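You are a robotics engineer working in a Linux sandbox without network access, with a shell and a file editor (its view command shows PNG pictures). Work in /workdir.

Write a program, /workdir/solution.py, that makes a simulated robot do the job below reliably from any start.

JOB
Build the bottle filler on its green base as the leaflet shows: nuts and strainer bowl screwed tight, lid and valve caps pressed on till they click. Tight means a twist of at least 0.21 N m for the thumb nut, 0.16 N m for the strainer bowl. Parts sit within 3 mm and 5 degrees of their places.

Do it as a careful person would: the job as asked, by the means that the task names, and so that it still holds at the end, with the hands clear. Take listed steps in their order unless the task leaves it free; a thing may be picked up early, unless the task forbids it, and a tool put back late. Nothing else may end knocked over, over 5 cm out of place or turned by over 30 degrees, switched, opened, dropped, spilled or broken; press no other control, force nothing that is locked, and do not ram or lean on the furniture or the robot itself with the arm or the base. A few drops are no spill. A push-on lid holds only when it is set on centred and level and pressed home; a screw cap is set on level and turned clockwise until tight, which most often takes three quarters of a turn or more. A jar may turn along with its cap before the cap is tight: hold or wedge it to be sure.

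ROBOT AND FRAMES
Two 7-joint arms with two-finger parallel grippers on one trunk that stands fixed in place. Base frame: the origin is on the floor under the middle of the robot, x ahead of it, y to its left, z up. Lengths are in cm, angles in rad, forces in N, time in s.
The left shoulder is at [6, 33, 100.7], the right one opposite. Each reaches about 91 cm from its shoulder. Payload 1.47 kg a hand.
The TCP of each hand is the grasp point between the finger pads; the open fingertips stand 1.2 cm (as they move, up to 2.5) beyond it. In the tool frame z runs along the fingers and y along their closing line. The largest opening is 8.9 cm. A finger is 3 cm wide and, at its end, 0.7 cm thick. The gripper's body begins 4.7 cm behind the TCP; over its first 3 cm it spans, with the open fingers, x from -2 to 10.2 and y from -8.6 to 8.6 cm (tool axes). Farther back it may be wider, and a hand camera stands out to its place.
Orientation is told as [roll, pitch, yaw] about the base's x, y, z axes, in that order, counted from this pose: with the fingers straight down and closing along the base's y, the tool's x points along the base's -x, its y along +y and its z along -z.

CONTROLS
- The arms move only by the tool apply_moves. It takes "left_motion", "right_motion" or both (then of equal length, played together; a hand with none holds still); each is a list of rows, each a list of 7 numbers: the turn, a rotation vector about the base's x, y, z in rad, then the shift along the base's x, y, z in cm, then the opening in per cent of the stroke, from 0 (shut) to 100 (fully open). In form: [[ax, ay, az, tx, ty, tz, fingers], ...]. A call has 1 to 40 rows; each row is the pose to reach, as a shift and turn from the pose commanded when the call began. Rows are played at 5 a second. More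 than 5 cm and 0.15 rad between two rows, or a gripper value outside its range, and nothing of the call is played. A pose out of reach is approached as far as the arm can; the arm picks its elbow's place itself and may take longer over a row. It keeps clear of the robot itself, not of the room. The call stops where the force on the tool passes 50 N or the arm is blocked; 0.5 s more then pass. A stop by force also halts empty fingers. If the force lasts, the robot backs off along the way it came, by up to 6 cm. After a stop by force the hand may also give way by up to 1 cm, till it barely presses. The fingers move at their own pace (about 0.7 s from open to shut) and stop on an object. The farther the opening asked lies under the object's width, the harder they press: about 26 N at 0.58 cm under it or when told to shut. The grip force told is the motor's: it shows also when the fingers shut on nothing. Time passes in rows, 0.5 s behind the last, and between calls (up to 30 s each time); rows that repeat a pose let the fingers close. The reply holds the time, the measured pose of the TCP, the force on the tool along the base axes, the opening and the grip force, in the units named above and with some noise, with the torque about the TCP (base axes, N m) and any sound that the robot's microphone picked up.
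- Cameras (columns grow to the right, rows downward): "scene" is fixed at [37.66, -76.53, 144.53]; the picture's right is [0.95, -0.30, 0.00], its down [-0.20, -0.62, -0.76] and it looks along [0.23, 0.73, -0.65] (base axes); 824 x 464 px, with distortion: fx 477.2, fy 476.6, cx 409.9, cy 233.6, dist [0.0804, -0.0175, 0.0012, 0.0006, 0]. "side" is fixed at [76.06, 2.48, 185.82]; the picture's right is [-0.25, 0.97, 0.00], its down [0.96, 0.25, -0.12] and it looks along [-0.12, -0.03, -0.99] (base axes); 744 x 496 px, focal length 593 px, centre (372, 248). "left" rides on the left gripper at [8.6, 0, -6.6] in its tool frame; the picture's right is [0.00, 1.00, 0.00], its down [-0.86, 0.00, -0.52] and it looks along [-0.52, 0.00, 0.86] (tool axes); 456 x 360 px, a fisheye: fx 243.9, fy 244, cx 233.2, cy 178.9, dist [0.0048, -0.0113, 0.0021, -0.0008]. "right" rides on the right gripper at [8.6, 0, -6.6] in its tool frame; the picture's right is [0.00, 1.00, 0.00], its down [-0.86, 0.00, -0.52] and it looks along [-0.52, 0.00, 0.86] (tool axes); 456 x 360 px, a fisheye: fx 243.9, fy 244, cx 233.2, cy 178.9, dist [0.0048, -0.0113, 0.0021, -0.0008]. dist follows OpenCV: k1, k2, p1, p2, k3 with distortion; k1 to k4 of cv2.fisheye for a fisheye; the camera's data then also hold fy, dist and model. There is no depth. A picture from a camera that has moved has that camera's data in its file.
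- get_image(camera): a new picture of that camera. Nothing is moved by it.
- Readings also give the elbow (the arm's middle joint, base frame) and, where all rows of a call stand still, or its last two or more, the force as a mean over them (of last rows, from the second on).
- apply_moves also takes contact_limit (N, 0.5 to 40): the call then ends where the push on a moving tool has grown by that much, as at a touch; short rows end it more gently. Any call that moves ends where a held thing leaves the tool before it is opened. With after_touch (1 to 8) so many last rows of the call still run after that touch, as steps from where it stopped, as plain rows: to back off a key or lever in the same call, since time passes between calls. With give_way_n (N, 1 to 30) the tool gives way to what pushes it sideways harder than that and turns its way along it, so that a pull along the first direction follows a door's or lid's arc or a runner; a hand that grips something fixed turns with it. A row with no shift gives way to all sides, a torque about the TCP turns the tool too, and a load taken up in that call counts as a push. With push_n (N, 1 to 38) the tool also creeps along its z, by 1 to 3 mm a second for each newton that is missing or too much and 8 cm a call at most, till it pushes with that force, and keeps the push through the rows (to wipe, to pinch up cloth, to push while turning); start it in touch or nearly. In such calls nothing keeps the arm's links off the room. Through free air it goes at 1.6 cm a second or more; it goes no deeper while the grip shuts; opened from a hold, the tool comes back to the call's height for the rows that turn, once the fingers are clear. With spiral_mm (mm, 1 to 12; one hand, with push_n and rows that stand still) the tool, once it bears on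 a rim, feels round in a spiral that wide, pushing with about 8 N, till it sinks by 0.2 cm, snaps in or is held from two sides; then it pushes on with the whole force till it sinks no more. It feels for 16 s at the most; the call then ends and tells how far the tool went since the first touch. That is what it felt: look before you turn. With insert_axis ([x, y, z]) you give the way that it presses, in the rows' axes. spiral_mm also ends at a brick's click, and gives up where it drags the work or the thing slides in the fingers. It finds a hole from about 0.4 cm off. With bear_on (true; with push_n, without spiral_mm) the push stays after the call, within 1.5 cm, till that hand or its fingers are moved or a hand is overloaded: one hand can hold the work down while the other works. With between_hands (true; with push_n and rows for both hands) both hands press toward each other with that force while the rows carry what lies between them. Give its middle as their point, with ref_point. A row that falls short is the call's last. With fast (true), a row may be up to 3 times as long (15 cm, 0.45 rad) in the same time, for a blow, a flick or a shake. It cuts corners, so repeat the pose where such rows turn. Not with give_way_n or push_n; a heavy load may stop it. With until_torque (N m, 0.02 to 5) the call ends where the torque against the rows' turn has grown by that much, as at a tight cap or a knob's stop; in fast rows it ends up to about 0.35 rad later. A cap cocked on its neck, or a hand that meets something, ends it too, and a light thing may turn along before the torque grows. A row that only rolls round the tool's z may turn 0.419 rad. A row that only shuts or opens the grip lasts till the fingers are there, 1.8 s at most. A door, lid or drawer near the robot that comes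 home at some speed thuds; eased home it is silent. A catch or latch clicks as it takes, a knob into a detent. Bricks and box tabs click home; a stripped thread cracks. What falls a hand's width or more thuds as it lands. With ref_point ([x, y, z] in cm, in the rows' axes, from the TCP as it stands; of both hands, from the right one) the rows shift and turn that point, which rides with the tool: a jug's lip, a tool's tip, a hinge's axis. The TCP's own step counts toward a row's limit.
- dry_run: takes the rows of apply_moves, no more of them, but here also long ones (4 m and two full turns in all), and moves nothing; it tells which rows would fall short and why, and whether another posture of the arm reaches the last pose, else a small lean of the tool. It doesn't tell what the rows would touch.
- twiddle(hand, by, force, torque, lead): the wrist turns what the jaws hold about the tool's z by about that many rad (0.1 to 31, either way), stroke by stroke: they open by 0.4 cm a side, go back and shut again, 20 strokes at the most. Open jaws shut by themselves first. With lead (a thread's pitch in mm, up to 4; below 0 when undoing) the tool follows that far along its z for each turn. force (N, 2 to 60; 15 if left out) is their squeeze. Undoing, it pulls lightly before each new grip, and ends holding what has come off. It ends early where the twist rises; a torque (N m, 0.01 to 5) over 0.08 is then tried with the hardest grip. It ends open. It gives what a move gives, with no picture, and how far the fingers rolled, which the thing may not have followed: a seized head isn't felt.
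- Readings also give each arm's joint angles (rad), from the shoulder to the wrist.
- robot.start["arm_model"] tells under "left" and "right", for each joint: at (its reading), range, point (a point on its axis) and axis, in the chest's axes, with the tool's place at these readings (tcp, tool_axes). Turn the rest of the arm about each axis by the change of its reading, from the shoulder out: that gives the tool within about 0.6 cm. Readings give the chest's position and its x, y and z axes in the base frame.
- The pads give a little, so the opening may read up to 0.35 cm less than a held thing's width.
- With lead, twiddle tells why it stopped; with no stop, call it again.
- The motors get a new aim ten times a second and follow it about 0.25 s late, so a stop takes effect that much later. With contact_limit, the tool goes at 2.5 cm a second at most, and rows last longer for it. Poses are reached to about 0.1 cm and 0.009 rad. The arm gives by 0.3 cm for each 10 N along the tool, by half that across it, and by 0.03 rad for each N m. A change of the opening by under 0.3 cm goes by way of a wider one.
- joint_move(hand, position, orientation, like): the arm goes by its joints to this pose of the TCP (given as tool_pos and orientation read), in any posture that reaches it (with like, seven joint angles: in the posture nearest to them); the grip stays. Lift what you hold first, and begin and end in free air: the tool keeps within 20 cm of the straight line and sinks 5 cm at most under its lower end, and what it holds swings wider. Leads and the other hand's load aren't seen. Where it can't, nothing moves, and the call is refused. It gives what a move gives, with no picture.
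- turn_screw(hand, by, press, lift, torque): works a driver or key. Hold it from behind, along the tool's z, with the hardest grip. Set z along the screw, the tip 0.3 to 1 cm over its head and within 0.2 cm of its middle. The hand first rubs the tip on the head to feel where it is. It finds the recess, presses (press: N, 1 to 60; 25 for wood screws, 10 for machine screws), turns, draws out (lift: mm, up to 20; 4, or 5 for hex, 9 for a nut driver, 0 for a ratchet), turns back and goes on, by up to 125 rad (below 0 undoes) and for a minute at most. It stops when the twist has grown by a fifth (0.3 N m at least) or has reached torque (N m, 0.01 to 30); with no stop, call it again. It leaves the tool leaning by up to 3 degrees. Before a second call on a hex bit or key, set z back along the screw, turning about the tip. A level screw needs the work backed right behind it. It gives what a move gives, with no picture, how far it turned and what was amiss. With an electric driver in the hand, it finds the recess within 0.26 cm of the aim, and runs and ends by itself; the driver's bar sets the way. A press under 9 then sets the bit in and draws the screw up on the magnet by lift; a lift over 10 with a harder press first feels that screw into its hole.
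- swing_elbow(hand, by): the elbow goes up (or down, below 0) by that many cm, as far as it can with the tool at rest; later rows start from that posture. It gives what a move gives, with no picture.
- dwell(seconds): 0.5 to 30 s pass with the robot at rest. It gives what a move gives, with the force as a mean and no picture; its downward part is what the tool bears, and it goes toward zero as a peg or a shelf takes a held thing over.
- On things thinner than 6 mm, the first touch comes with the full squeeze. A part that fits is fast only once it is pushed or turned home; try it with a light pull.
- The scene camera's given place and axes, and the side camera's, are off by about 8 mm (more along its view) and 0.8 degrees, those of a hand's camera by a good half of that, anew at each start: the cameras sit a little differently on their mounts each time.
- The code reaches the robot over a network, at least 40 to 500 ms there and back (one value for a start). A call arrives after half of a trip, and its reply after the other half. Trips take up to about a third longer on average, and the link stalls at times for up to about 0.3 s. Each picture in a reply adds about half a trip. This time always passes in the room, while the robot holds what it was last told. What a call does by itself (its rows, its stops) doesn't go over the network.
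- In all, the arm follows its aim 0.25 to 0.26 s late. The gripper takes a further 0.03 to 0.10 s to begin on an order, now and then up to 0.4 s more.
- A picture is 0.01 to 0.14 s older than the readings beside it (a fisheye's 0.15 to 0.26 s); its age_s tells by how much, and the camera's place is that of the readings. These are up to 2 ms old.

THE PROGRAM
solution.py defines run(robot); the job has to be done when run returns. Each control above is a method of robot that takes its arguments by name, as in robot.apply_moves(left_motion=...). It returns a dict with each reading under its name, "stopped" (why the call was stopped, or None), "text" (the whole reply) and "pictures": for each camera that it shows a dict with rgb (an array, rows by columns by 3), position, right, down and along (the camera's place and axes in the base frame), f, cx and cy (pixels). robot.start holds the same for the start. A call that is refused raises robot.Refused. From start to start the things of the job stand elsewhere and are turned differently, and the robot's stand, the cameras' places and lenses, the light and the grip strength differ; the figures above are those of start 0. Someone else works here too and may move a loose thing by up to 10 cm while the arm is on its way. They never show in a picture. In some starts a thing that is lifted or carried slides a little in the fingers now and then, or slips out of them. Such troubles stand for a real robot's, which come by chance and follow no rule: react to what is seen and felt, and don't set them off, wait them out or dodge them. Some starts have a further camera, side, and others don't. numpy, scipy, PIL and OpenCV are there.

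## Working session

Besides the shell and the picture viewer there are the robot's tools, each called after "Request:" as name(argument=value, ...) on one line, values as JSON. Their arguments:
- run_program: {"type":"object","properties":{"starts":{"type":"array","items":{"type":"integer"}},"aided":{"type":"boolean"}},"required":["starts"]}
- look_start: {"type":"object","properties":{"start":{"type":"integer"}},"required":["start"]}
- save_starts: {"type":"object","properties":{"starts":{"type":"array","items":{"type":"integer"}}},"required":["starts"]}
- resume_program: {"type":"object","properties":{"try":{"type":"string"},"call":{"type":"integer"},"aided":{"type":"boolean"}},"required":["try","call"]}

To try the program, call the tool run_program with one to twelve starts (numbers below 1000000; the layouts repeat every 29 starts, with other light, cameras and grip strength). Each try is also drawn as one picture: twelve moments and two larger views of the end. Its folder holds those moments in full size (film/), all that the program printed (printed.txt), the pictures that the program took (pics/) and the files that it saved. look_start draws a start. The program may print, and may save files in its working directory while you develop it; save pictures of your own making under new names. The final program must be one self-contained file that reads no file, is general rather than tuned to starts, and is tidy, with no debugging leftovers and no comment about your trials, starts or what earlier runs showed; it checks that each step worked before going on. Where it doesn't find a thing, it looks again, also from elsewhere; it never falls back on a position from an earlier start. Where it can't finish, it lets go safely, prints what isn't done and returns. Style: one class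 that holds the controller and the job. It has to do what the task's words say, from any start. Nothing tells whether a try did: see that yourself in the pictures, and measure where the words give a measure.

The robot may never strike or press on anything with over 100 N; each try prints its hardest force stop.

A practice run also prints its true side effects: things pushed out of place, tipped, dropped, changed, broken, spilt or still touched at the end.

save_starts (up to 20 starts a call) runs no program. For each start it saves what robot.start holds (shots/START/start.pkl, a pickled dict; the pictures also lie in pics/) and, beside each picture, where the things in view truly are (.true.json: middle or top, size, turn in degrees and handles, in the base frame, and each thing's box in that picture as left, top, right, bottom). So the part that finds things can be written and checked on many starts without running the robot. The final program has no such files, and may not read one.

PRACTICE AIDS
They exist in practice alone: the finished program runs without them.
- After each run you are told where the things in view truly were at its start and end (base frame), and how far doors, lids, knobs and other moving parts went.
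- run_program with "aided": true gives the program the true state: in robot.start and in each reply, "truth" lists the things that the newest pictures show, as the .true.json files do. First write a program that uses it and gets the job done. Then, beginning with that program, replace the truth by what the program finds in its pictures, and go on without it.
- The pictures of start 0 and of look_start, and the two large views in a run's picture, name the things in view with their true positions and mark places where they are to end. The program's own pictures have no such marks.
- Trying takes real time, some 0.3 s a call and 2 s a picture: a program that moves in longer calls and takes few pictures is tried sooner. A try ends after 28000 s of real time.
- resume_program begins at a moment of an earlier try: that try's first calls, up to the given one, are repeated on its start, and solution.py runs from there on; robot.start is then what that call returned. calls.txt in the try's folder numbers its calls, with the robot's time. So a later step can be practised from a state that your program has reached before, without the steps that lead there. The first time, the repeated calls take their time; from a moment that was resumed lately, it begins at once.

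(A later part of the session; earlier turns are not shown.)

View /workdir/v/a.png

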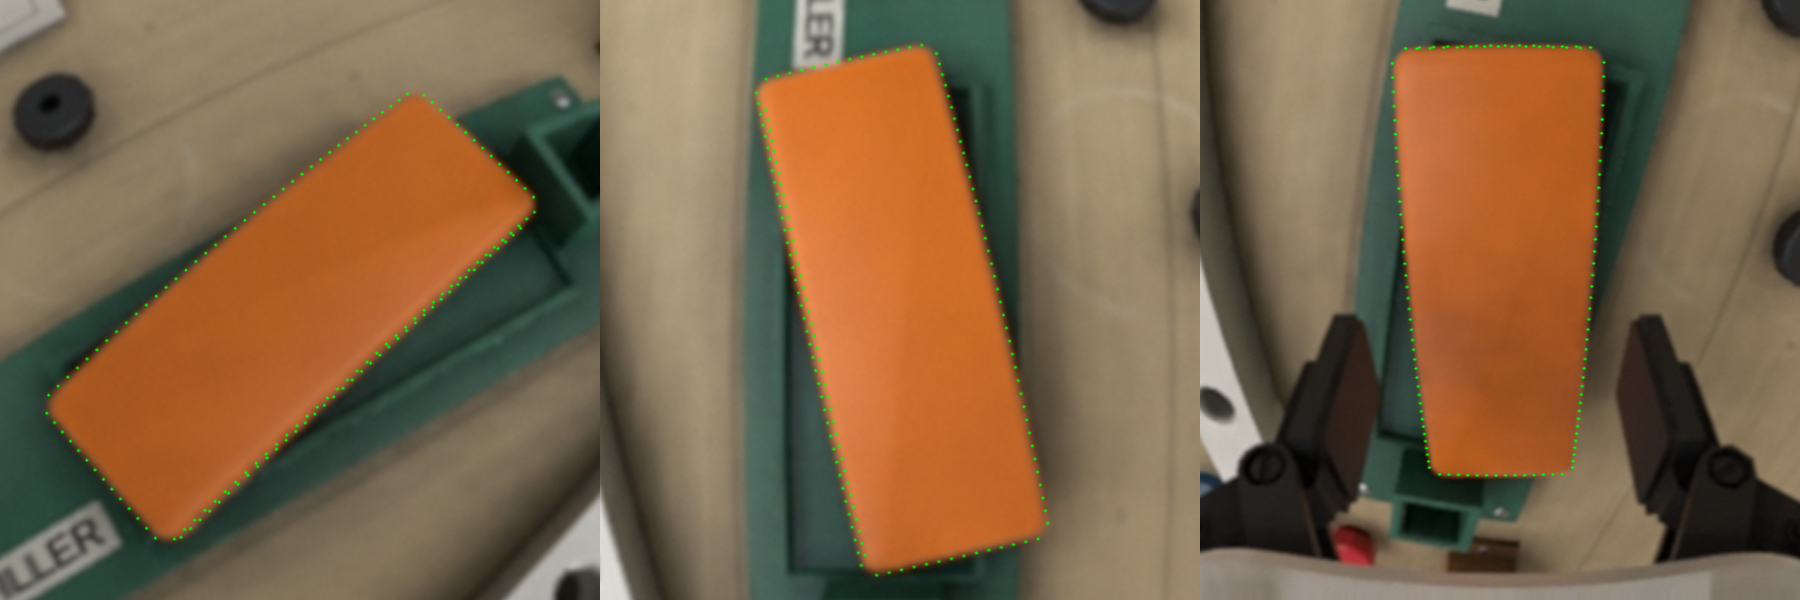

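```bash
cd /workdir; wc -l src/*.py; cat src/a_head.py
```

```text
   346 src/a_head.py
   519 src/b_see.py
   427 src/c_move.py
   530 src/d_job.py
   141 src/z_dev.py
  1963 total
"""Builds the bottle filler on its green base, in the order of the leaflet.

The hand cameras are calibrated on the base. Parts are found by their colour and
measured by fitting their edges: on the bench, in the fingers and once in place.
Lengths are in cm; yaw, tilt and lean are in degrees.
"""
import re
from functools import lru_cache, partial
from itertools import chain
from types import SimpleNamespace as Record

import cv2
import numpy as np
from scipy.ndimage import gaussian_filter1d
from scipy.optimize import least_squares
from scipy.spatial.transform import Rotation
from scipy.special import ndtr

HANDS = ("left", "right")
UP = np.array([0.0, 0.0, 1.0])
FINGERS_DOWN = np.diag([-1.0, 1.0, -1.0])
FLIPS = ((1, 1, 1), (1, -1, -1), (-1, -1, 1), (-1, 1, -1))
WRIST = (0.0, 0.0, -24.7)
STROKE = 8.9
SPREAD = 1.0
FRONT = 50.5
LANES = (57.5, 60.0, 62.5)
BESIDE = [(x, 0) for x in (-6.5, -8, -9, -10, -11, -12.5)] + [(x, y * side) for side in (1, -1) for x, y in (
    (-9, 5), (-10.5, 5), (0, 8), (0, 11), (-3, 11), (0, 16), (-5, 16), (-5, 21), (-5, 27))]
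WALL = 60.0
TRIALS = [(0.25 * x, 0.2 * y, 0) for x, y in ((0, 0), (1, 0), (-1, 0), (0, 1), (0, -1), (2, 0), (-2, 0),
                                              (1, 1), (-1, -1), (1, -1), (-1, 1))]
SHOULDERS = {"left": (6.0, 33.0, 0.0), "right": (6.0, -33.0, 0.0)}


def other_hand(hand):
    return HANDS[1 - HANDS.index(hand)]


def frame(position=(0, 0, 0), turn=(0, 0, 0)):
    """A pose from a position and turns about x, y and z."""
    pose = np.eye(4)
    pose[:3, :3] = Rotation.from_euler("xyz", turn, degrees=True).as_matrix()
    pose[:3, 3] = position
    return pose


def tool_frame(position, yaw, tilt=0.0, roll=0.0):
    """A hand's pose. With a tilt above 0 the fingers point toward the camera's side."""
    pose = frame(position, (roll, tilt, yaw))
    pose[:3, :3] = pose[:3, :3] @ FINGERS_DOWN
    return pose


def tool_angles(pose):
    roll, tilt, yaw = Rotation.from_matrix(pose[:3, :3] @ FINGERS_DOWN).as_euler("xyz", degrees=True)
    return np.array([yaw % 360, tilt, roll])


def nudge(step):
    """A pose from a shift and a rotation vector."""
    pose = np.eye(4)
    pose[:3, :3] = Rotation.from_rotvec(np.array(step[3:6], float)).as_matrix()
    pose[:3, 3] = step[:3]
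    return pose


def shifted(pose, by):
    pose = pose.copy()
    pose[:3, 3] += by
    return pose


def place(pose, points):
    points = np.asarray(points)
    return (points.reshape(-1, 3) @ pose[:3, :3].T + pose[:3, 3]).reshape(points.shape)


def inverse(pose):
    return np.linalg.inv(pose)


def yaw_of(pose):
    return np.degrees(np.arctan2(pose[1, 0], pose[0, 0]))


def lean_of(pose):
    return np.degrees(np.arccos(np.clip(pose[2, 2], -1, 1)))


def box(hx, hy, z0, z1, x=0.0, y=0.0):
    """A solid: middle, half sizes and whether it is round."""
    return x, y, (z0 + z1) / 2, hx, hy, (z1 - z0) / 2, False


def drum(radius, z0, z1, x=0.0, y=0.0):
    return x, y, (z0 + z1) / 2, radius, radius, (z1 - z0) / 2, True


def line(start, end, spacing=0.4):
    """Points along an edge, each with the edge's direction."""
    start, end = np.array(start, float), np.array(end, float)
    length = np.linalg.norm(end - start)
    count = max(2, int(length / spacing))
    points = start + (end - start) * ((np.arange(count) + 1) / (count + 1))[:, None]
    return np.hstack([points, np.tile((end - start) / length, (count, 1))])


def ring(radius, z, x=0.0, y=0.0, spacing=0.22):
    angle = np.linspace(0, 2 * np.pi, max(8, int(2 * np.pi * radius / spacing)), endpoint=False)
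    cos, sin, zero = np.cos(angle), np.sin(angle), 0 * angle
    return np.column_stack([x + radius * cos, y + radius * sin, z + zero, -sin, cos, zero])


def oblong(hx, hy, z, x=0.0, y=0.0, spacing=0.4):
    corners = [(x + a * hx, y + b * hy, z) for a, b in ((1, 1), (-1, 1), (-1, -1), (1, -1))]
    return np.vstack([line(corners[i - 1], corners[i], spacing) for i in range(4)])


def outline(solid, z, grow=0.0, spacing=1.0):
    x, y, _, hx, hy, _, is_round = solid
    if is_round:
        return ring(hx + grow, z, x, y, spacing)[:, :3]
    corners = [(x + a * (hx + grow), y + b * (hy + grow), z) for a in (-1, 1) for b in (-1, 1)]
    return np.vstack([corners, oblong(hx + grow, hy + grow, z, x, y, spacing)[:, :3]])


def skin(solid, spacing=1.2, grow=0.0):
    """Points on a solid's surface."""
    x, y, z, _, _, hz, _ = solid
    hz = max(hz + grow, 0.0)
    levels = np.linspace(z - hz, z + hz, 2 + int(2 * hz / spacing))
    return np.vstack([outline(solid, level, grow, spacing) for level in levels] + [[x, y, z - hz], [x, y, z + hz]])


@lru_cache(maxsize=None)
def hull(solid):
    return np.vstack([outline(solid, solid[2] + side * solid[5], 0.1, 2.0) for side in (-1, 1)])


def distance(solids, points):
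    """How far each point lies outside the nearest solid; below 0 inside."""
    offset = np.abs(points[..., None, :] - solids[:, :3])
    radius = solids[:, 3] * solids[:, 6]
    ex, ey = offset[..., 0] - solids[:, 3] + radius, offset[..., 1] - solids[:, 4] + radius
    flat = np.hypot(np.maximum(ex, 0), np.maximum(ey, 0)) + np.minimum(np.maximum(ex, ey), 0) - radius
    high = offset[..., 2] - solids[:, 5]
    return (np.hypot(np.maximum(flat, 0), np.maximum(high, 0)) + np.minimum(np.maximum(flat, high), 0)).min(-1)


def blocked(solids, eye, points, grow):
    """The share of the way from each point to the eye that lies behind a solid; 0 where the way is free."""
    ray = (eye - points)[:, None] + 1e-9
    start = points[:, None] - solids[:, :3]
    half = solids[:, 3:6] + grow
    first, second = (-half - start) / ray, (half - start) / ray
    enter, leave = np.minimum(first, second).max(-1), np.maximum(first, second).min(-1)
    a = (ray[..., :2] ** 2).sum(-1)
    b = (ray[..., :2] * start[..., :2]).sum(-1)
    root = np.sqrt(np.maximum(b * b - a * ((start[..., :2] ** 2).sum(-1) - half[:, 0] ** 2), 0))
    is_round = solids[:, 6] > 0
    enter = np.where(is_round, np.maximum(enter, (-b - root) / a), enter)
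    leave = np.where(is_round, np.minimum(leave, (-b + root) / a), leave)
    return np.where((leave > np.maximum(enter, 0)) & (enter < 1), leave, 0).max(1)


def shell(solids):
    """Points spread evenly over the outside of some solids, each with its outward direction."""
    solids = np.array(solids, float)
    low, high = (solids[:, :3] - solids[:, 3:6]).min(0), (solids[:, :3] + solids[:, 3:6]).max(0)
    points = np.random.default_rng(0).uniform(low - 0.1, high + 0.1, (20000, 3))
    points = points[np.abs(distance(solids, points) - 0.05) < 0.05]
    slopes = distance(solids, points[:, None] + 0.01 * np.eye(3)) - distance(solids, points)[:, None]
    return np.hstack([points, slopes / 0.01])


def fingertip(opening):
    """How far the fingertips stand beyond the TCP: the fingers swing on links."""
    return np.sqrt(5.5 ** 2 - (opening / 2 - 0.9) ** 2) - 3.0


def hand_solids(opening):
    """The fingers, body and camera of a hand, in its tool frame."""
    tip, inner = fingertip(opening), opening / 2
    solids = []
    for side in (-1, 1):
        solids += [box(1.55, 0.37, tip - 4.0, tip, y=side * (inner + 0.37)),
                   box(1.0, 0.35, tip - 4.0, tip - 1.1, y=side * (inner + 1.0)),
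                   box(1.5, 0.95, tip - 7.0, tip - 4.0, y=side * (inner + 1.0)),
                   box(0.9, 0.8, tip - 7.0, tip - 4.6, y=side * (inner + 2.5)),
                   box(0.8, 0.8, tip - 8.0, tip - 5.8, y=side * (inner + 3.9))]
    return solids + [box(2.7, 5.2, -9.0, -4.7, x=0.3), box(3.6, 5.0, -15.0, -9.0), drum(4.4, -28.0, -15.0),
                     box(1.3, 2.0, -12.0, -8.3, x=-4.3), box(1.9, 1.7, -10.0, -6.3, x=9.3)]


@lru_cache(maxsize=None)
def hand_shape(opening):
    solids = hand_solids(opening)
    return np.array(solids, float), np.vstack([skin(solid, 0.6 if solid[4] < 0.5 else 2.0) for solid in solids])


def between(start, end, pace, turn=0.13):
    """Evenly spaced tool poses up to end. The yaw never passes 0, where the wrist has its stop."""
    angles = tool_angles(start), tool_angles(end)
    shift = end[:3, 3] - start[:3, 3]
    count = int(max(np.linalg.norm(shift) / pace, np.radians(np.abs(angles[1] - angles[0]).sum()) / turn)) + 1
    return [tool_frame(start[:3, 3] + share * shift, *(angles[0] + share * (angles[1] - angles[0])))
            for share in np.arange(1, count + 1) / count]


def step_to(start, end):
    """The rotation vector and the shift, along the base's axes, from one pose to another."""
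    return np.r_[Rotation.from_matrix(end[:3, :3] @ start[:3, :3].T).as_rotvec(), end[:3, 3] - start[:3, 3]]


def stepped(pose, step):
    return shifted(frame(pose[:3, 3]) @ nudge([0, 0, 0, *step[:3]]) @ frame(-pose[:3, 3]) @ pose, step[3:])


def top_grasp(width, low, tilt):
    """A tool pose whose pads, shut to this width, span the z axis with their low corner at the given height."""
    pose, tip = tool_frame((0, 0, 0), 0, tilt), fingertip(width)
    across, *corners = place(pose, [(-0.8 * np.clip(tilt / 30, -1, 1), 0, tip), (-1.5, 0, tip), (1.5, 0, tip)])
    return shifted(pose, (-across[0], 0, low - min(corner[2] for corner in corners)))


def pad_points(pose, width):
    """Points midway between the pads of a hand that is shut to this width."""
    return place(pose, np.mgrid[-1.5:1.55:0.1, 0:1, -2.5:0.05:0.1].reshape(3, -1).T + UP * fingertip(width))


def side_grasp(width, low, tilt, height, past):
    """A tool pose whose pads reach only so far past the z axis: about this height on it, but not below low."""
    pose, side = tool_frame((0, 0, 0), 0, tilt), -np.sign(tilt)
    pad = pad_points(pose, width)
    beyond = side * pad[:, 0] - (side * pad[:, 0]).max() + past
    level = max(height - pad[beyond > 0, 2].mean(), low - pad[:, 2].min())
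    return shifted(pose, (side * beyond[0] - pad[0, 0], 0, level))


def purchase(sort, grasp):
    """How far the pads reach to both sides of the line along which they touch a thing."""
    x, _, z = pad_points(grasp, sort.width).T
    x = x[np.abs(z - sort.solids[0, 2]) < sort.solids[0, 5]]
    return min(x.max(initial=0.0), -x.min(initial=0.0))


def way_out(tool):
    """The steepest direction in which open fingers come off what they stand round."""
    out = UP - tool[2, 1] * tool[:3, 1]
    return out / np.linalg.norm(out)


def kind(name, colour, solids, edges, walls=(), patch=None, turns=(0,), leans=(0,), grip=(None, None)):
    """A sort of thing, with its origin under its middle and its length along y.

    edges and walls (radius, from, to) are what a camera sees of it; patch is the solid that shows its
    colour; turns are the yaws at which it looks the same (None: all) and leans those at which it can
    be let go. grip is the width that the fingers span, on the first solid, and the height that they
    have to stay above to build it in.
    """
    patch = patch or solids[0]
    spacing, slack = max(0.8, max(patch[3:6]) / 6), max(0.2, patch[3] / 12, patch[4] / 40)
    points = np.vstack([skin(solid, 1.5 * spacing) for solid in solids])
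    halo = np.array([outline(patch, patch[2] + side * patch[5], slack + 0.5, spacing) for side in (-1, 1)])
    return Record(name=name, colour=colour, solids=np.array(solids, float), edges=np.vstack(edges), walls=walls,
                  skin=points, middle=(points.max(0) + points.min(0)) / 2, half=np.ptp(points, axis=0) / 2,
                  height=points[:, 2].max(), shell=shell(solids), core=skin(patch, spacing, -slack), halo=halo,
                  turns=turns, leans=leans, width=grip[0], hold_above=grip[1])


def resting(sort, lean):
    """The pose of a thing that rests at this lean on the plane z = 0."""
    pose = frame(turn=(0, lean, 0))
    if sort is LEAFLET:
        return shifted(pose, 0.6 * UP)
    return shifted(pose, (-place(pose, sort.core)[:, 0].mean(), 0, -place(pose, sort.skin)[:, 2].min()))


def new_thing(sort, pose, sunk=0.0):
    """sunk is how deep it stands in its holder; trace, its edges as the camera saw them when it was gripped;
    missed, once it isn't where it was last seen, says near what point and in which seats to look for it."""
    return Record(kind=sort, pose=pose, sunk=sunk, missed=None, built=sort.width is None, trace=None)


def new_seat(pose, depth=0.0, slack=0.5, drop=0.0, tray=False, snaps=False, screw=None):
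    """Where a thing is to be let go. depth is how far it goes in, slack how high it may stop and still be in,
    and drop how far it sinks from there by itself. In a tray, one end may catch on the rim. screw holds the
    torque, the pitch and the length of a thread. A seat without depth is a spot on the bench."""
    return Record(pose=pose, depth=depth, slack=slack, drop=drop, tray=tray, snaps=snaps, screw=screw)


SOCKETS = (13.5, -13.5)
STATIONS = (-9.0, -3.5, 2.0)
INLET = 7.75
PLATE = 1.0

BASE = kind("base", "green",
            [box(4.5, 17, 0, PLATE), box(3.4, 8.45, PLATE, 1.55, y=-3.5)]
            + [box(1.8, 1.8, PLATE, 4.2, y=y) for y in SOCKETS],
            [oblong(4.47, 16.97, 0.88, spacing=0.6), oblong(0.83, 2.83, PLATE, -2.18, 8.4, 0.3),
             oblong(3.37, 8.46, 1.48, y=-3.5, spacing=0.8), oblong(3.04, 8.03, 1.41, y=-3.5, spacing=0.8)]
            + [oblong(half, half, z, y=y) for y in SOCKETS for half, z in ((1.79, 4.07), (1.39, 4.17))]
            + [ring(0.33, PLATE, x, y) for x in (-3.51, 3.51) for y in (-16.09, 16.09)])
LEAFLET = kind("leaflet", "paper", [box(14.9, 20.8, -0.4, 0, x=14.9)], [oblong(14.9, 20.8, 0, x=14.9, spacing=0.8)],
               leans=(-60,))
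RACK = kind("rack", "brown", [box(2.0, 7.4, 0, 7.0), box(2.0, 4.9, 0, 3.8, y=12.3)],
            [oblong(2.0, 7.4, 7.0), oblong(2.0, 4.9, 3.8, y=12.3)] + [ring(1.27, 8.3, y=y) for y in (-4.8, 0, 4.8)])
PAN = kind("drip pan", "orange", [box(2.8, 7.8, 0, 1.8)],
           [oblong(2.8, 7.83, 1.65), oblong(2.52, 7.52, 1.7, spacing=0.6)], turns=(0, 180), grip=(5.6, 0.85))
NEST = kind("bottle nest", "dark", [box(2.4, 7.4, 0, 2.8)],
            [oblong(2.39, 7.38, 2.72), oblong(2.39, 7.38, 0.03)]
            + [ring(1.7, 2.8, y=y, spacing=0.35) for y in (-5.5, 0, 5.5)], turns=(0, 180), grip=(4.8, 1.7))
BOTTLE = kind("bottle", "pale", [drum(1.5, 0, 5.4), drum(1.15, 5.4, 6.6), drum(0.92, 6.6, 8.2)],
              [ring(1.44, 0.15), ring(1.49, 3.05), ring(1.5, 5.1), ring(0.9, 8.2)],
              walls=[(1.5, 0.4, 5.2), (0.92, 7.0, 8.1)], turns=None, leans=(0, 90), grip=(3.0, 3.0))
COLUMN = kind("column", "steel", [box(1.25, 1.25, 0, 13), drum(0.4, 13, 17)],
              [oblong(1.23, 1.23, 12.95, spacing=0.25), ring(0.36, 16.9)]
              + [line((x, y, 0), (x, y, 13), 0.6) for x in (-1.23, 1.23) for y in (-1.23, 1.23)],
              walls=[(0.4, 13.2, 16.8)], turns=(0, 90, 180, 270), leans=(0, 90), grip=(2.5, 10.6))
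MANIFOLD = kind("manifold", "white", [box(1.8, 15.5, 0, 2.55), drum(0.85, 2.55, 3.8, y=INLET)],
                [oblong(1.82, 15.52, 2.52, spacing=0.6), ring(0.56, 3.75, y=INLET), ring(0.85, 3.7, y=INLET)]
                + [ring(0.55, 2.55, y=y) for y in SOCKETS] + [ring(1.02, 2.55, y=y) for y in STATIONS],
                patch=box(1.8, 15.5, 2.3, 2.55), leans=(0, 90, 180, 270), grip=(3.6, 0.35))
NUT = kind("thumb nut", "dark", [drum(1.52, 0.62, 1.7), drum(0.92, 0, 0.62)],
           [ring(1.48, 1.58), ring(0.36, 1.66), ring(1.52, 0.66), ring(0.92, 0.02), ring(0.46, 0.02)],
           walls=[(1.52, 0.7, 1.5)], turns=None, leans=(0, 90, 180), grip=(3.05, 0.3))
BOWL = kind("strainer bowl", "pale", [drum(2.6, 1.4, 5.9), drum(1.9, 0, 1.4)],
            [ring(2.6, 5.85), ring(2.38, 5.9), ring(2.52, 1.42), ring(1.9, 0.05)], walls=[(2.6, 1.8, 5.7)],
            turns=None, leans=(0, 90, 180), grip=(5.2, 2.4))
STRAINER = kind("strainer", "orange", [drum(2.2, 0, 3.8)],
                [ring(2.17, 3.72), ring(1.87, 3.78), ring(2.2, 3.15), ring(2.18, 0.57), ring(1.97, 0)],
                walls=[(2.15, 0.4, 3.4)], patch=drum(2.2, 3.5, 3.8), turns=None, leans=(0, 90, 180),
                grip=(4.4, 2.7))
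LID = kind("lid", "blue", [drum(2.87, 0, 1.3), drum(0.6, 1.3, 3.6)],
           [ring(2.85, 1.22), ring(2.87, 0.03), ring(0.31, 3.6), ring(0.75, 1.3)],
           walls=[(2.87, 0.1, 1.1), (0.56, 1.6, 3.4)], turns=None, leans=(0, 50, 90, 136), grip=(5.74, 0.25))
SPOUT = kind("spout", "brass", [drum(1.3, 6.0, 7.4), drum(0.5, 7.4, 8.6), drum(0.9, 3.2, 6.0), drum(0.4, 0, 3.2)],
             [ring(1.26, 7.33), ring(0.47, 8.45), ring(1.3, 6.05)], walls=[(1.3, 6.1, 7.2), (0.5, 7.5, 8.4)],
             turns=None, leans=(0, 81.5), grip=(2.6, 6.25))
CAP = kind("valve cap", "red", [drum(1.48, 0.6, 2.0), drum(1.1, 0, 0.6)],
           [ring(1.46, 1.8), ring(1.46, 0.65), ring(1.05, 0.02), ring(0.52, 0.02)], walls=[(1.47, 0.7, 1.7)],
           turns=None, leans=(0, 90, 180), grip=(2.95, 0.5))

LOOSE = [(PAN, 1), (NEST, 1), (MANIFOLD, 1), (BOWL, 1), (LID, 1), (STRAINER, 1), (BOTTLE, 3), (NUT, 2), (CAP, 3)]
RACK_SLOTS = [(COLUMN, (0, y, 0.6), 3.2) for y in (9.8, 15.0)] + [(SPOUT, (0, y, 1.0), 6.0) for y in (-4.8, 0, 4.8)]
```

```bash
cd /workdir; sed -n 1,420p src/b_see.py
```

```text
class BottleFiller:
    """Sees, moves the arms and does the job."""

    def __init__(self, robot):
        self.robot = robot
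        self.reading = robot.start
        self.random = np.random.default_rng(0)
        self.bench = 74.0
        self.region = (48, 92, -58, 56)
        self.things = []
        self.base = None
        self.done = 0
        self.arm_error = {hand: np.zeros(3) for hand in HANDS}
        self.mount = {hand: inverse(self.measured(hand)) @ self.camera_pose(robot.start["pictures"][hand])
                      for hand in HANDS}
        self.aim = {hand: self.measured(hand) for hand in HANDS}
        self.samples = {hand: 1 for hand in HANDS}
        self.shoulder = {hand: np.add(robot.start["chest position"], SHOULDERS[hand]) for hand in HANDS}
        self.opening = {hand: STROKE for hand in HANDS}
        self.held = None
        self.snapped = False

    # ---------------------------------------------------------------- pictures

    def measured(self, hand):
        roll, tilt, yaw = np.degrees(self.reading[hand + "_orientation"])
        return tool_frame(self.reading[hand + "_tool_pos"] + self.arm_error[hand], yaw, tilt, roll)

    @staticmethod
    def camera_pose(picture):
        axes = np.array([picture["right"], picture["down"], picture["along"]]).T
        return nudge([*picture["position"], *Rotation.from_matrix(axes).as_rotvec()])

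    def look(self, hand):
        picture = self.robot.get_image(camera=hand)["pictures"][hand]
        told = shifted(self.measured(hand), -self.arm_error[hand])
        return self.make_view(hand, picture, told, self.reading[hand + "_grip_width"])

    def make_view(self, hand, picture, told, opening):
        """A picture prepared for use. told is the hand's pose as the robot told it."""
        rgb = np.asarray(picture["rgb"], np.float32)
        rows, columns = np.indices(rgb.shape[:2])
        u, v = (columns - picture["cx"]) / picture["f"], (rows - picture["cy"]) / picture["f"]
        angle = np.hypot(u, v)
        lit = angle < 0.95
        lit[:4] = lit[-4:] = lit[:, :4] = lit[:, -4:] = False
        view = Record(hand=hand, lens=picture, told=told, lit=lit,
                      rays=np.stack([u, v, np.cos(angle) / np.sinc(angle / np.pi)], -1),
                      fingers=np.array(hand_solids(opening)[:11], float),
                      tone=cv2.GaussianBlur(np.sqrt(rgb * 255), (0, 0), 0.6))
        wood = self.on_bench(self.ground(view)) & self.open_pixels(view)
        view.colours = self.sort_colours(rgb, wood if wood.sum() > 300 else lit)
        return view

    @staticmethod
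    def sort_colours(rgb, wood):
        """Masks of the parts' colours, judged against the bench's wood so that the light doesn't matter."""
        ratio = np.log(cv2.GaussianBlur(rgb, (0, 0), 0.7) + 6)
        tint = ratio - ratio.mean(2, keepdims=True)
        odd = np.linalg.norm(tint[wood] - np.median(tint[wood], axis=0), axis=1)
        ratio -= np.median(ratio[wood][odd <= np.median(odd)], axis=0)
        light, red, blue = ratio.mean(2), ratio[..., 0] - ratio[..., 1], ratio[..., 2] - ratio[..., 1]
        white = (light > 0.02) & (blue > 0.07) & (red > -0.2) & (red < -0.02)
        return {"red": (red > 0.3) & (blue > 0.04),
                "orange": (red > 0.24) & (blue < -0.02) & (red > -0.45 * blue),
                "brass": (blue < -0.35) & (red < -0.45 * blue),
                "brown": (red > 0.08) & (red < 0.4) & (blue < -0.05) & (light < -0.1),
                "green": (red < -0.24) & (blue < 0.18),
                "blue": (red < -0.2) & (blue > 0.37),
                "pale": (red < -0.13) & (blue > 0.17) & (blue < 0.52) & (light > -0.6),
                "dark": (light < -0.33) & (np.abs(red + 0.08) < 0.14) & ((blue > 0.05) | (light < -1.1)),
                "steel": (np.abs(red + 0.06) < 0.16) & (blue > 0.045) & (light > -0.3),
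                "white": white,
                "paper": cv2.morphologyEx(white.astype(np.uint8), cv2.MORPH_CLOSE, np.ones((15, 15))) > 0}

    def tool(self, view):
        """Where the hand was when its camera took the picture."""
        return shifted(view.told, self.arm_error[view.hand])

    def eye(self, view):
        return self.tool(view) @ self.mount[view.hand]

    def ground(self, view):
        """Where the ray of each pixel meets the plane of the bench."""
        eye = self.eye(view)
        rays = view.rays @ eye[:3, :3].T
        return eye[:3, 3] + rays * (self.bench - eye[2, 3]) / np.minimum(rays[..., 2:], -0.01)

    @staticmethod
    def on_bench(points):
        return (np.abs(points[..., :2] - (FRONT + 20, 0)) < (19.5, 54)).all(-1)

    def project(self, view, points):
        x, y, z = np.moveaxis(place(inverse(self.eye(view)), points), -1, 0)
        across = np.sqrt(x * x + y * y) + 1e-9
        angle = np.arctan2(across, z)
        lens, square = view.lens, np.minimum(angle, 1.3) ** 2
        k1, k2, k3, k4 = lens["dist"]
        bent = angle * (1 + square * (k1 + square * (k2 + square * (k3 + square * k4)))) / across
        return np.stack([lens["f"] * x * bent + lens["cx"], lens["fy"] * y * bent + lens["cy"]], -1)

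    @staticmethod
    def pick_pixels(mask, pixels):
        pixels = np.rint(pixels).astype(int)
        return mask[np.clip(pixels[..., 1], 0, mask.shape[0] - 1), np.clip(pixels[..., 0], 0, mask.shape[1] - 1)]

    def in_sight(self, view, points, of):
        """Which points of a thing the camera sees past the fingers and other things. The bowl shows what it holds."""
        eye = self.eye(view)[:3, 3]
        seen = self.pick_pixels(view.lit, self.project(view, points))
        blocks = [(view.fingers, self.tool(view), 0.12)]
        blocks += [(thing.kind.solids, thing.pose, -0.05) for thing in self.things
                   if thing is not of and not thing.missed and not (thing.kind is BOWL and of.kind is STRAINER)]
        for solids, pose, grow in blocks:
            back = inverse(pose)
            seen &= blocked(solids, place(back, eye), place(back, points), grow) == 0
        return seen

    # ---------------------------------------------------------------- measuring by edges

    def visible_edges(self, view, thing, pose):
        """The thing's edges and outlines that this view shows, in the thing's frame."""
        if thing.trace is not None:
            return thing.trace
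        eye = place(inverse(pose), self.eye(view)[:3, 3])
        edges, away = [thing.kind.edges], np.hypot(eye[0], eye[1])
        for radius, z0, z1 in thing.kind.walls:
            for side in (-1, 1) if away > 1.5 * radius else ():
                angle = np.arctan2(eye[1], eye[0]) + side * np.arccos(radius / away)
                x, y = radius * np.cos(angle), radius * np.sin(angle)
                edges.append(line((x, y, z0), (x, y, z1), 0.25))
        edges = np.vstack(edges)
        shown = blocked(thing.kind.solids, eye, edges[:, :3], -0.16) == 0
        return edges[shown & self.in_sight(view, place(pose, edges[:, :3]), thing)]

    def edge_profiles(self, view, edges, pose, reach):
        """The picture's contrast across each edge point, in half pixels out to reach on both sides."""
        pixels = self.project(view, place(pose, edges[:, :3]))
        along = self.project(view, place(pose, edges[:, :3] + 0.02 * edges[:, 3:])) - pixels
        along /= np.linalg.norm(along, axis=1, keepdims=True) + 1e-9
        across = along[:, ::-1] * (-1, 1)
        steps = np.arange(-2 * reach - 1, 2 * reach + 2) / 2
        tone = 0
        for side in (-1, 0, 1):
            at = ((pixels + side * along)[:, None] + across[:, None] * steps[:, None]).astype(np.float32)
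            tone = tone + cv2.remap(view.tone, at[..., 0], at[..., 1], cv2.INTER_LINEAR) / 3
        return pixels, across, np.linalg.norm(tone[:, 2:] - tone[:, :-2], axis=2)

    def match_edges(self, view, edges, pose, reach):
        """The nearest clear edge of the picture for each point: pixel, normal and whether there is one."""
        pixels, across, contrast = self.edge_profiles(view, edges, pose, reach)
        steps = np.arange(-2 * reach + 1, 2 * reach) / 2
        before, here, after = contrast[:, :-2], contrast[:, 1:-1], contrast[:, 2:]
        peaks = here * (here >= np.maximum(before, after)) * (here > 3) * np.exp(-1.4 * (steps / reach) ** 2)
        best = np.arange(len(edges)), peaks.argmax(1)
        bend = before[best] - 2 * here[best] + after[best] - 1e-9
        offset = steps[best[1]] + np.clip(0.25 * (before[best] - after[best]) / bend, -0.5, 0.5)
        return pixels + across * offset[:, None], across, peaks.max(1) > 0

    def fit(self, views, thing, doubt, axes=None, start=None, loyal=0.0):
        """Fits a thing's edges to pictures. doubt says how far it may have shifted and turned along
        the axes (the base's, at the thing's middle, unless given). Returns the pose and the share of
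        its edge points that agree. A pose away from the start has to agree better by loyal."""
        start = thing.pose if start is None else start
        axes = frame(place(start, thing.kind.solids[0, :3])) if axes is None else axes
        free = np.diag(doubt)[np.flatnonzero(doubt)]
        local = inverse(axes) @ start

        def posed(amounts):
            return axes @ nudge(amounts @ free) @ local

        def sighted(amounts):
            seen = [(view, self.visible_edges(view, thing, posed(amounts))) for view in views]
            return [(view, edges) for view, edges in seen if len(edges) >= 12]

        def gather(measure, seen, amounts, reach):
            parts = [measure(view, edges, posed(amounts), reach) for view, edges in seen]
            return [np.concatenate(part) for part in zip(*parts)]

        def slopes(seen, amounts, across):
            poses = [posed(amounts + step) for step in np.vstack([0 * amounts, 0.01 * np.eye(len(free))])]
            pixels = np.hstack([self.project(view, [place(pose, edges[:, :3]) for pose in poses])
                                for view, edges in seen])
            return ((pixels[1:] - pixels[0]) * across).sum(2).T / 0.01, pixels[0]

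        def sampled(amounts):
            for scale in (1.0, 0.4, 0.15):
                seen = sighted(amounts)
                if not seen:
                    break
                _, across, contrast = gather(self.edge_profiles, seen, amounts, 24)
                slope, _ = slopes(seen, amounts, across)
                blur = max(0.6, scale * np.median(np.linalg.norm(slope, axis=1)) / 5)
                contrast = gaussian_filter1d(contrast / (contrast + 15), 2 * blur, axis=1)
                trials = scale * self.random.normal(size=(300 * len(free), len(free)))
                trials[0] = 0
                steps = np.clip(np.rint(48 + 2 * trials @ slope.T).astype(int), 0, 96)
                score = contrast[np.arange(len(slope)), steps].mean(1) - 0.003 * ((amounts + trials) ** 2).sum(1)
                amounts = amounts + trials[score.argmax()]
            return amounts

        def refined(amounts):
            seen = sighted(amounts)
            if not seen:
                return Record(pose=start, agree=0.0, count=0)
            for reach in (3, 2, 2):
                found, across, good = gather(self.match_edges, seen, amounts, reach)
                for _ in range(3):
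                    slope, pixels = slopes(seen, amounts, across)
                    miss = ((found - pixels) * across).sum(1)
                    weight = good / (1 + (miss / 0.7) ** 2)
                    normal = slope.T @ (slope * weight[:, None]) + np.eye(len(free))
                    amounts = amounts + np.linalg.solve(normal, slope.T @ (weight * miss) - amounts)
            return Record(pose=posed(amounts), agree=np.mean(good & (np.abs(miss) < 1.1)), count=len(miss))

        near, far = refined(np.zeros(len(free))), refined(sampled(np.zeros(len(free))))
        return far if far.agree > near.agree + loyal else near

    def fit_standing(self, views, thing):
        """Fits a thing that keeps its height and its lean."""
        size, turn = max(0.35, thing.kind.solids[0, 4] / 25), 0.03 * (thing.kind.turns is not None)
        if thing.kind.width and 10 < lean_of(thing.pose) < 170:
            size, turn = 0.5, 0.1
        doubt = np.array([size, size, 0, 0, 0, turn])
        return self.fit(views, thing, doubt, start=self.fit(views, thing, doubt).pose)

    def fit_shifted(self, views, thing):
        """Fits a standing thing. A long one shows nearly the same edges when it is shifted along itself."""
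        first = best = self.fit_standing(views, thing)
        for shift in np.arange(-10, 11, 1.25) if thing.kind.solids[0, 4] > 5 else ():
            other = self.fit(views, thing, np.array([0.4, 0.4, 0, 0, 0, 0.02]), start=first.pose @ frame((0, shift, 0)))
            if other.agree > max(best.agree, first.agree + 0.04) and other.count > 0.7 * first.count:
                best = other
        return best

    def traced(self, view, thing, pose):
        """The edges that this view shows of the thing near the pose, just where it shows them."""
        edges = self.visible_edges(view, thing, pose)
        found, across, good = self.match_edges(view, edges, pose, 2)
        points, along = place(pose, edges[:, :3]), edges[:, 3:] @ pose[:3, :3].T
        sideways = np.cross(along, points - self.eye(view)[:3, 3])
        sideways /= np.linalg.norm(sideways, axis=1, keepdims=True)
        pixels = self.project(view, points)
        rate = ((self.project(view, points + 0.01 * sideways) - pixels) * across).sum(1) / 0.01
        points += sideways * (((found - pixels) * across).sum(1) / rate)[:, None]
        return np.hstack([place(inverse(thing.pose), points), along @ thing.pose[:3, :3]])[good]

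    def colour_share(self, view, thing, pose):
        """How much of the thing's patch has its colour in this view; None if the view hardly shows it."""
        core = place(pose, thing.kind.core)
        shown = self.in_sight(view, core, thing)
        if shown.mean() < 0.5:
            return None
        return self.pick_pixels(view.colours[thing.kind.colour], self.project(view, core[shown])).mean()

    # ---------------------------------------------------------------- finding by colour

    def covers(self, view):
        """The solids of the fingers and of all known things, each with their pose."""
        things = [(thing.kind.solids, thing.pose) for thing in self.things if not thing.missed]
        return [(view.fingers, self.tool(view))] + things

    def open_pixels(self, view):
        """The pixels that show neither the fingers nor a known thing."""
        mask = view.lit.astype(np.uint8)
        for solids, pose in self.covers(view):
            for solid in solids:
                pixels = self.project(view, place(pose, hull(tuple(solid))))
                if self.pick_pixels(view.lit, pixels).any():
                    cv2.fillConvexPoly(mask, cv2.convexHull(np.rint(pixels).astype(np.int32)), 0)
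        return mask > 0

    def spots(self, views, sort, rest, yaws):
        """Poses on the bench where the views show a patch of this sort's colour and size, best first."""
        step = max(0.3, sort.solids[0, 3] / 15)
        near, far, right, left = self.region
        near += 24 * (sort is LEAFLET)
        grid = np.mgrid[near:far:step, right:left:step, self.bench:self.bench + 0.5].reshape(3, -1).T
        core, halo = place(rest, sort.core), place(rest, sort.halo)
        middle = core[core[:, 2] < core[:, 2].min() + 9].mean(0)
        masks = [self.open_pixels(view) for view in views]
        masks = [(view, clear, view.colours[sort.colour] & clear) for view, clear in zip(views, masks)]
        votes = [self.pick_pixels(cv2.blur(colour.astype(np.float32), (15, 15)), self.project(view, grid + middle))
                 for view, _, colour in masks]
        grid = grid[np.argsort(-np.sum(votes, 0))[:min(4000, (np.max(votes, 0) > 0.25).sum())]]
        if not len(grid):
            return []

        def score(at, yaw, thin=1):
            turn = frame(turn=(0, 0, yaw))
            inner, outer = at[:, None] + place(turn, core[::thin]), at[:, None, None] + place(turn, halo[:, ::thin])
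            hits = total = most = 0
            for view, clear, colour in masks:
                inside, around = self.project(view, inner), self.project(view, outer)
                shown = self.pick_pixels(clear, inside).mean(1)
                weight = shown / np.linalg.norm(at - self.eye(view)[:3, 3], axis=1) ** 4
                spill = self.pick_pixels(colour, around).all(1).mean(1)
                hits = hits + weight * (self.pick_pixels(colour, inside).mean(1) - spill)
                total, most = total + weight * shown, np.maximum(most, shown)
            return hits / (total + 1e-12) * np.minimum(1, most / (0.4 if sort is LEAFLET else 0.7))

        rough = np.array([score(grid, yaw, len(core) // 12 | 1) for yaw in yaws[::2]])
        turns, rough = np.array(yaws[::2])[rough.argmax(0)], rough.max(0)
        found = []
        while rough.max() > 0.4 and len(found) < 6:
            best = rough.argmax()
            close = np.linalg.norm(grid - grid[best], axis=1) < max(1.6 * sort.solids[0, 3], 0.5 * sort.solids[0, 4])
            at = grid[close][np.argsort(-rough[close])[:80]]
            tried = [yaw for yaw in yaws if abs(yaw - turns[best]) < 7]
            fine = np.array([score(at, yaw) for yaw in tried])
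            row = fine.max(1).argmax()
            found.append((fine.max(), frame(at[fine[row] > fine.max() - 0.02].mean(0), (0, 0, tried[row]))))
            rough[close] = 0
        return sorted(found, key=lambda spot: -spot[0])

    def candidates(self, views, sort, count):
        """The likeliest poses of such things standing on the bench, each with a score from colour and edges."""
        rest = resting(sort, sort.leans[0])
        if sort.turns is None:
            yaws = (0,)
        else:
            yaws = np.arange(-33, 34, 3) if sort.width is None else np.arange(-90, 90, 3)
        found = []
        for score, spot in self.spots(views, sort, rest, yaws)[:count]:
            if score < 0.45:
                break
            nearest = sorted(views, key=lambda view: np.linalg.norm(self.eye(view)[:2, 3] - spot[:2, 3]))[:3]
            for turn in (0, 180) if sort is MANIFOLD else (0,):
                result = self.fit_standing(nearest, new_thing(sort, spot @ frame(turn=(0, 0, turn)) @ rest))
                self.note("candidate", sort.name, score, result)
                if result.agree > 0.4 and score + result.agree > (1.65 if sort is MANIFOLD else 1.1):
                    found.append((score + 2 * result.agree, result.pose))
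        return found

    def find(self, views, sort, count):
        """Adds things of this sort from the views until count of them are known. Says whether they are."""
        def wanted():
            return count - len(self.all_of(sort))

        found = self.candidates(views, sort, wanted() + 1) if wanted() else []
        for _, pose in sorted(found, key=lambda candidate: -candidate[0]):
            inside = place(pose, np.vstack([sort.core, sort.solids[:, :3]]))
            if wanted() and all(distance(other.kind.solids, place(inverse(other.pose), inside)).min() > -0.3
                                for other in self.things):
                self.things.append(new_thing(sort, pose))
        return not wanted()

    def all_of(self, sort, built=None):
        return [thing for thing in self.things if thing.kind is sort and built in (None, thing.built)]

    # ---------------------------------------------------------------- finding what has fallen

    def backdrop(self, view, sort):
        """For every third pixel: how far it sees until it meets something known, and whether that is a thing
        against which this sort would stand out by its colour."""
        eye, ground = self.eye(view)[:3, 3], self.ground(view)[1::3, 1::3]
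        colour, plain = view.colours[sort.colour][1::3, 1::3], view.lit[1::3, 1::3].copy()
        covers = self.covers(view)
        shares = [np.where(self.on_bench(ground), 0, 1e-6)]
        for solids, pose in covers:
            back = inverse(pose)
            share = blocked(solids, place(back, eye), place(back, ground).reshape(-1, 3), 0.15)
            shares.append(share.reshape(colour.shape))
        front = np.argmax(shares, 0)
        own = np.sort(2 * sort.half)[1:].prod() * (view.lens["f"] / 3 / (eye[2] - self.bench)) ** 2
        for index, share in enumerate(shares):
            shown = (front == index) & (share > 0) & plain
            allowed = 0.2 * shown.sum() + min(own, 0.3 * shown.sum()) if index else 0.04 * shown.sum()
            if colour[shown].sum() > allowed or (index and covers[index - 1][0] is LEAFLET.solids):
                plain &= cv2.dilate(shown.astype(np.uint8), np.ones((3, 3))) == 0
        return np.linalg.norm(ground - eye, axis=2) * (1 - np.max(shares, 0)), plain

    def colour_votes(self, views, sort, points):
        """How far the views agree that there is something of this sort's colour at each point, from -1 to 1."""
        votes, count = 0, 1
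        for view in views:
            colour = view.colours[sort.colour]
            depth, plain = self.backdrop(view, sort)
            pixels = self.project(view, points)
            third = (pixels - 1) / 3
            seen = self.pick_pixels(plain, third) & self.pick_pixels(view.lit, pixels)
            seen &= np.linalg.norm(points - self.eye(view)[:3, 3], axis=-1) < self.pick_pixels(depth, third) + 0.3
            votes, count = votes + seen * self.pick_pixels(cv2.blur(2.0 * colour - 1, (3, 3)), pixels), count + seen
        return votes / count

    def guesses(self, views, sort):
        """Rough poses, at any height and lean, in which such a thing fills what the views show of its colour.
        Each comes with its score, and with whether it is one of the thing's rests."""
        corner, step = np.array([FRONT - 6, -WALL, self.bench - 0.75]), 0.5
        grid = corner + step * np.moveaxis(np.indices((100, 240, 52)), 0, -1)
        votes = self.colour_votes(views, sort, grid)
        votes[:, :, 0] = -1
        shell = sort.shell[:120]
        inner, outer = (shell[:, :3] + by * shell[:, 3:] - sort.middle for by in (-0.25, 0.8))

        def score(turns, middles):
            def at(points):
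                cells = np.rint((points @ turns.transpose(0, 2, 1) + (middles - corner)[:, None]) / step).astype(int)
                return votes.flat[np.ravel_multi_index(np.moveaxis(cells, -1, 0), votes.shape, mode="clip")]

            weight = np.clip(turns[:, 2] @ shell[:, 3:].T + (0 if sort.colour in ("white", "steel") else 1.2), 0, 1)
            filled = (at(inner) * weight).sum(1) / (0.5 * weight.sum(1) + 10)
            return filled - np.maximum(at(outer), 0).mean(1) - 0.01 * (middles[:, 2] - self.bench)

        def rests(count):
            angles = np.column_stack([self.random.choice(sort.leans, count), 360 * self.random.random(count)])
            return angles, Rotation.from_euler("yz", angles, degrees=True).as_matrix()

        def pose_of(turn, middle):
            return nudge([*middle, *Rotation.from_matrix(turn).as_rotvec()]) @ frame(-sort.middle)

        odds, found = np.maximum(votes, 1e-3).ravel() ** 6, []
        turns = np.vstack([rests(15000)[1], Rotation.random(15000, self.random).as_matrix()])
        middles = grid.reshape(-1, 3)[self.random.choice(len(odds), len(turns), p=odds / odds.sum())]
        middles -= (turns @ inner[self.random.integers(len(inner), size=len(turns)), :, None])[..., 0]
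        scores = score(turns, middles)
        for _ in range(5):
            near = np.linalg.norm(middles - middles[scores.argmax()], axis=1) < 1 + sort.half.max()
```

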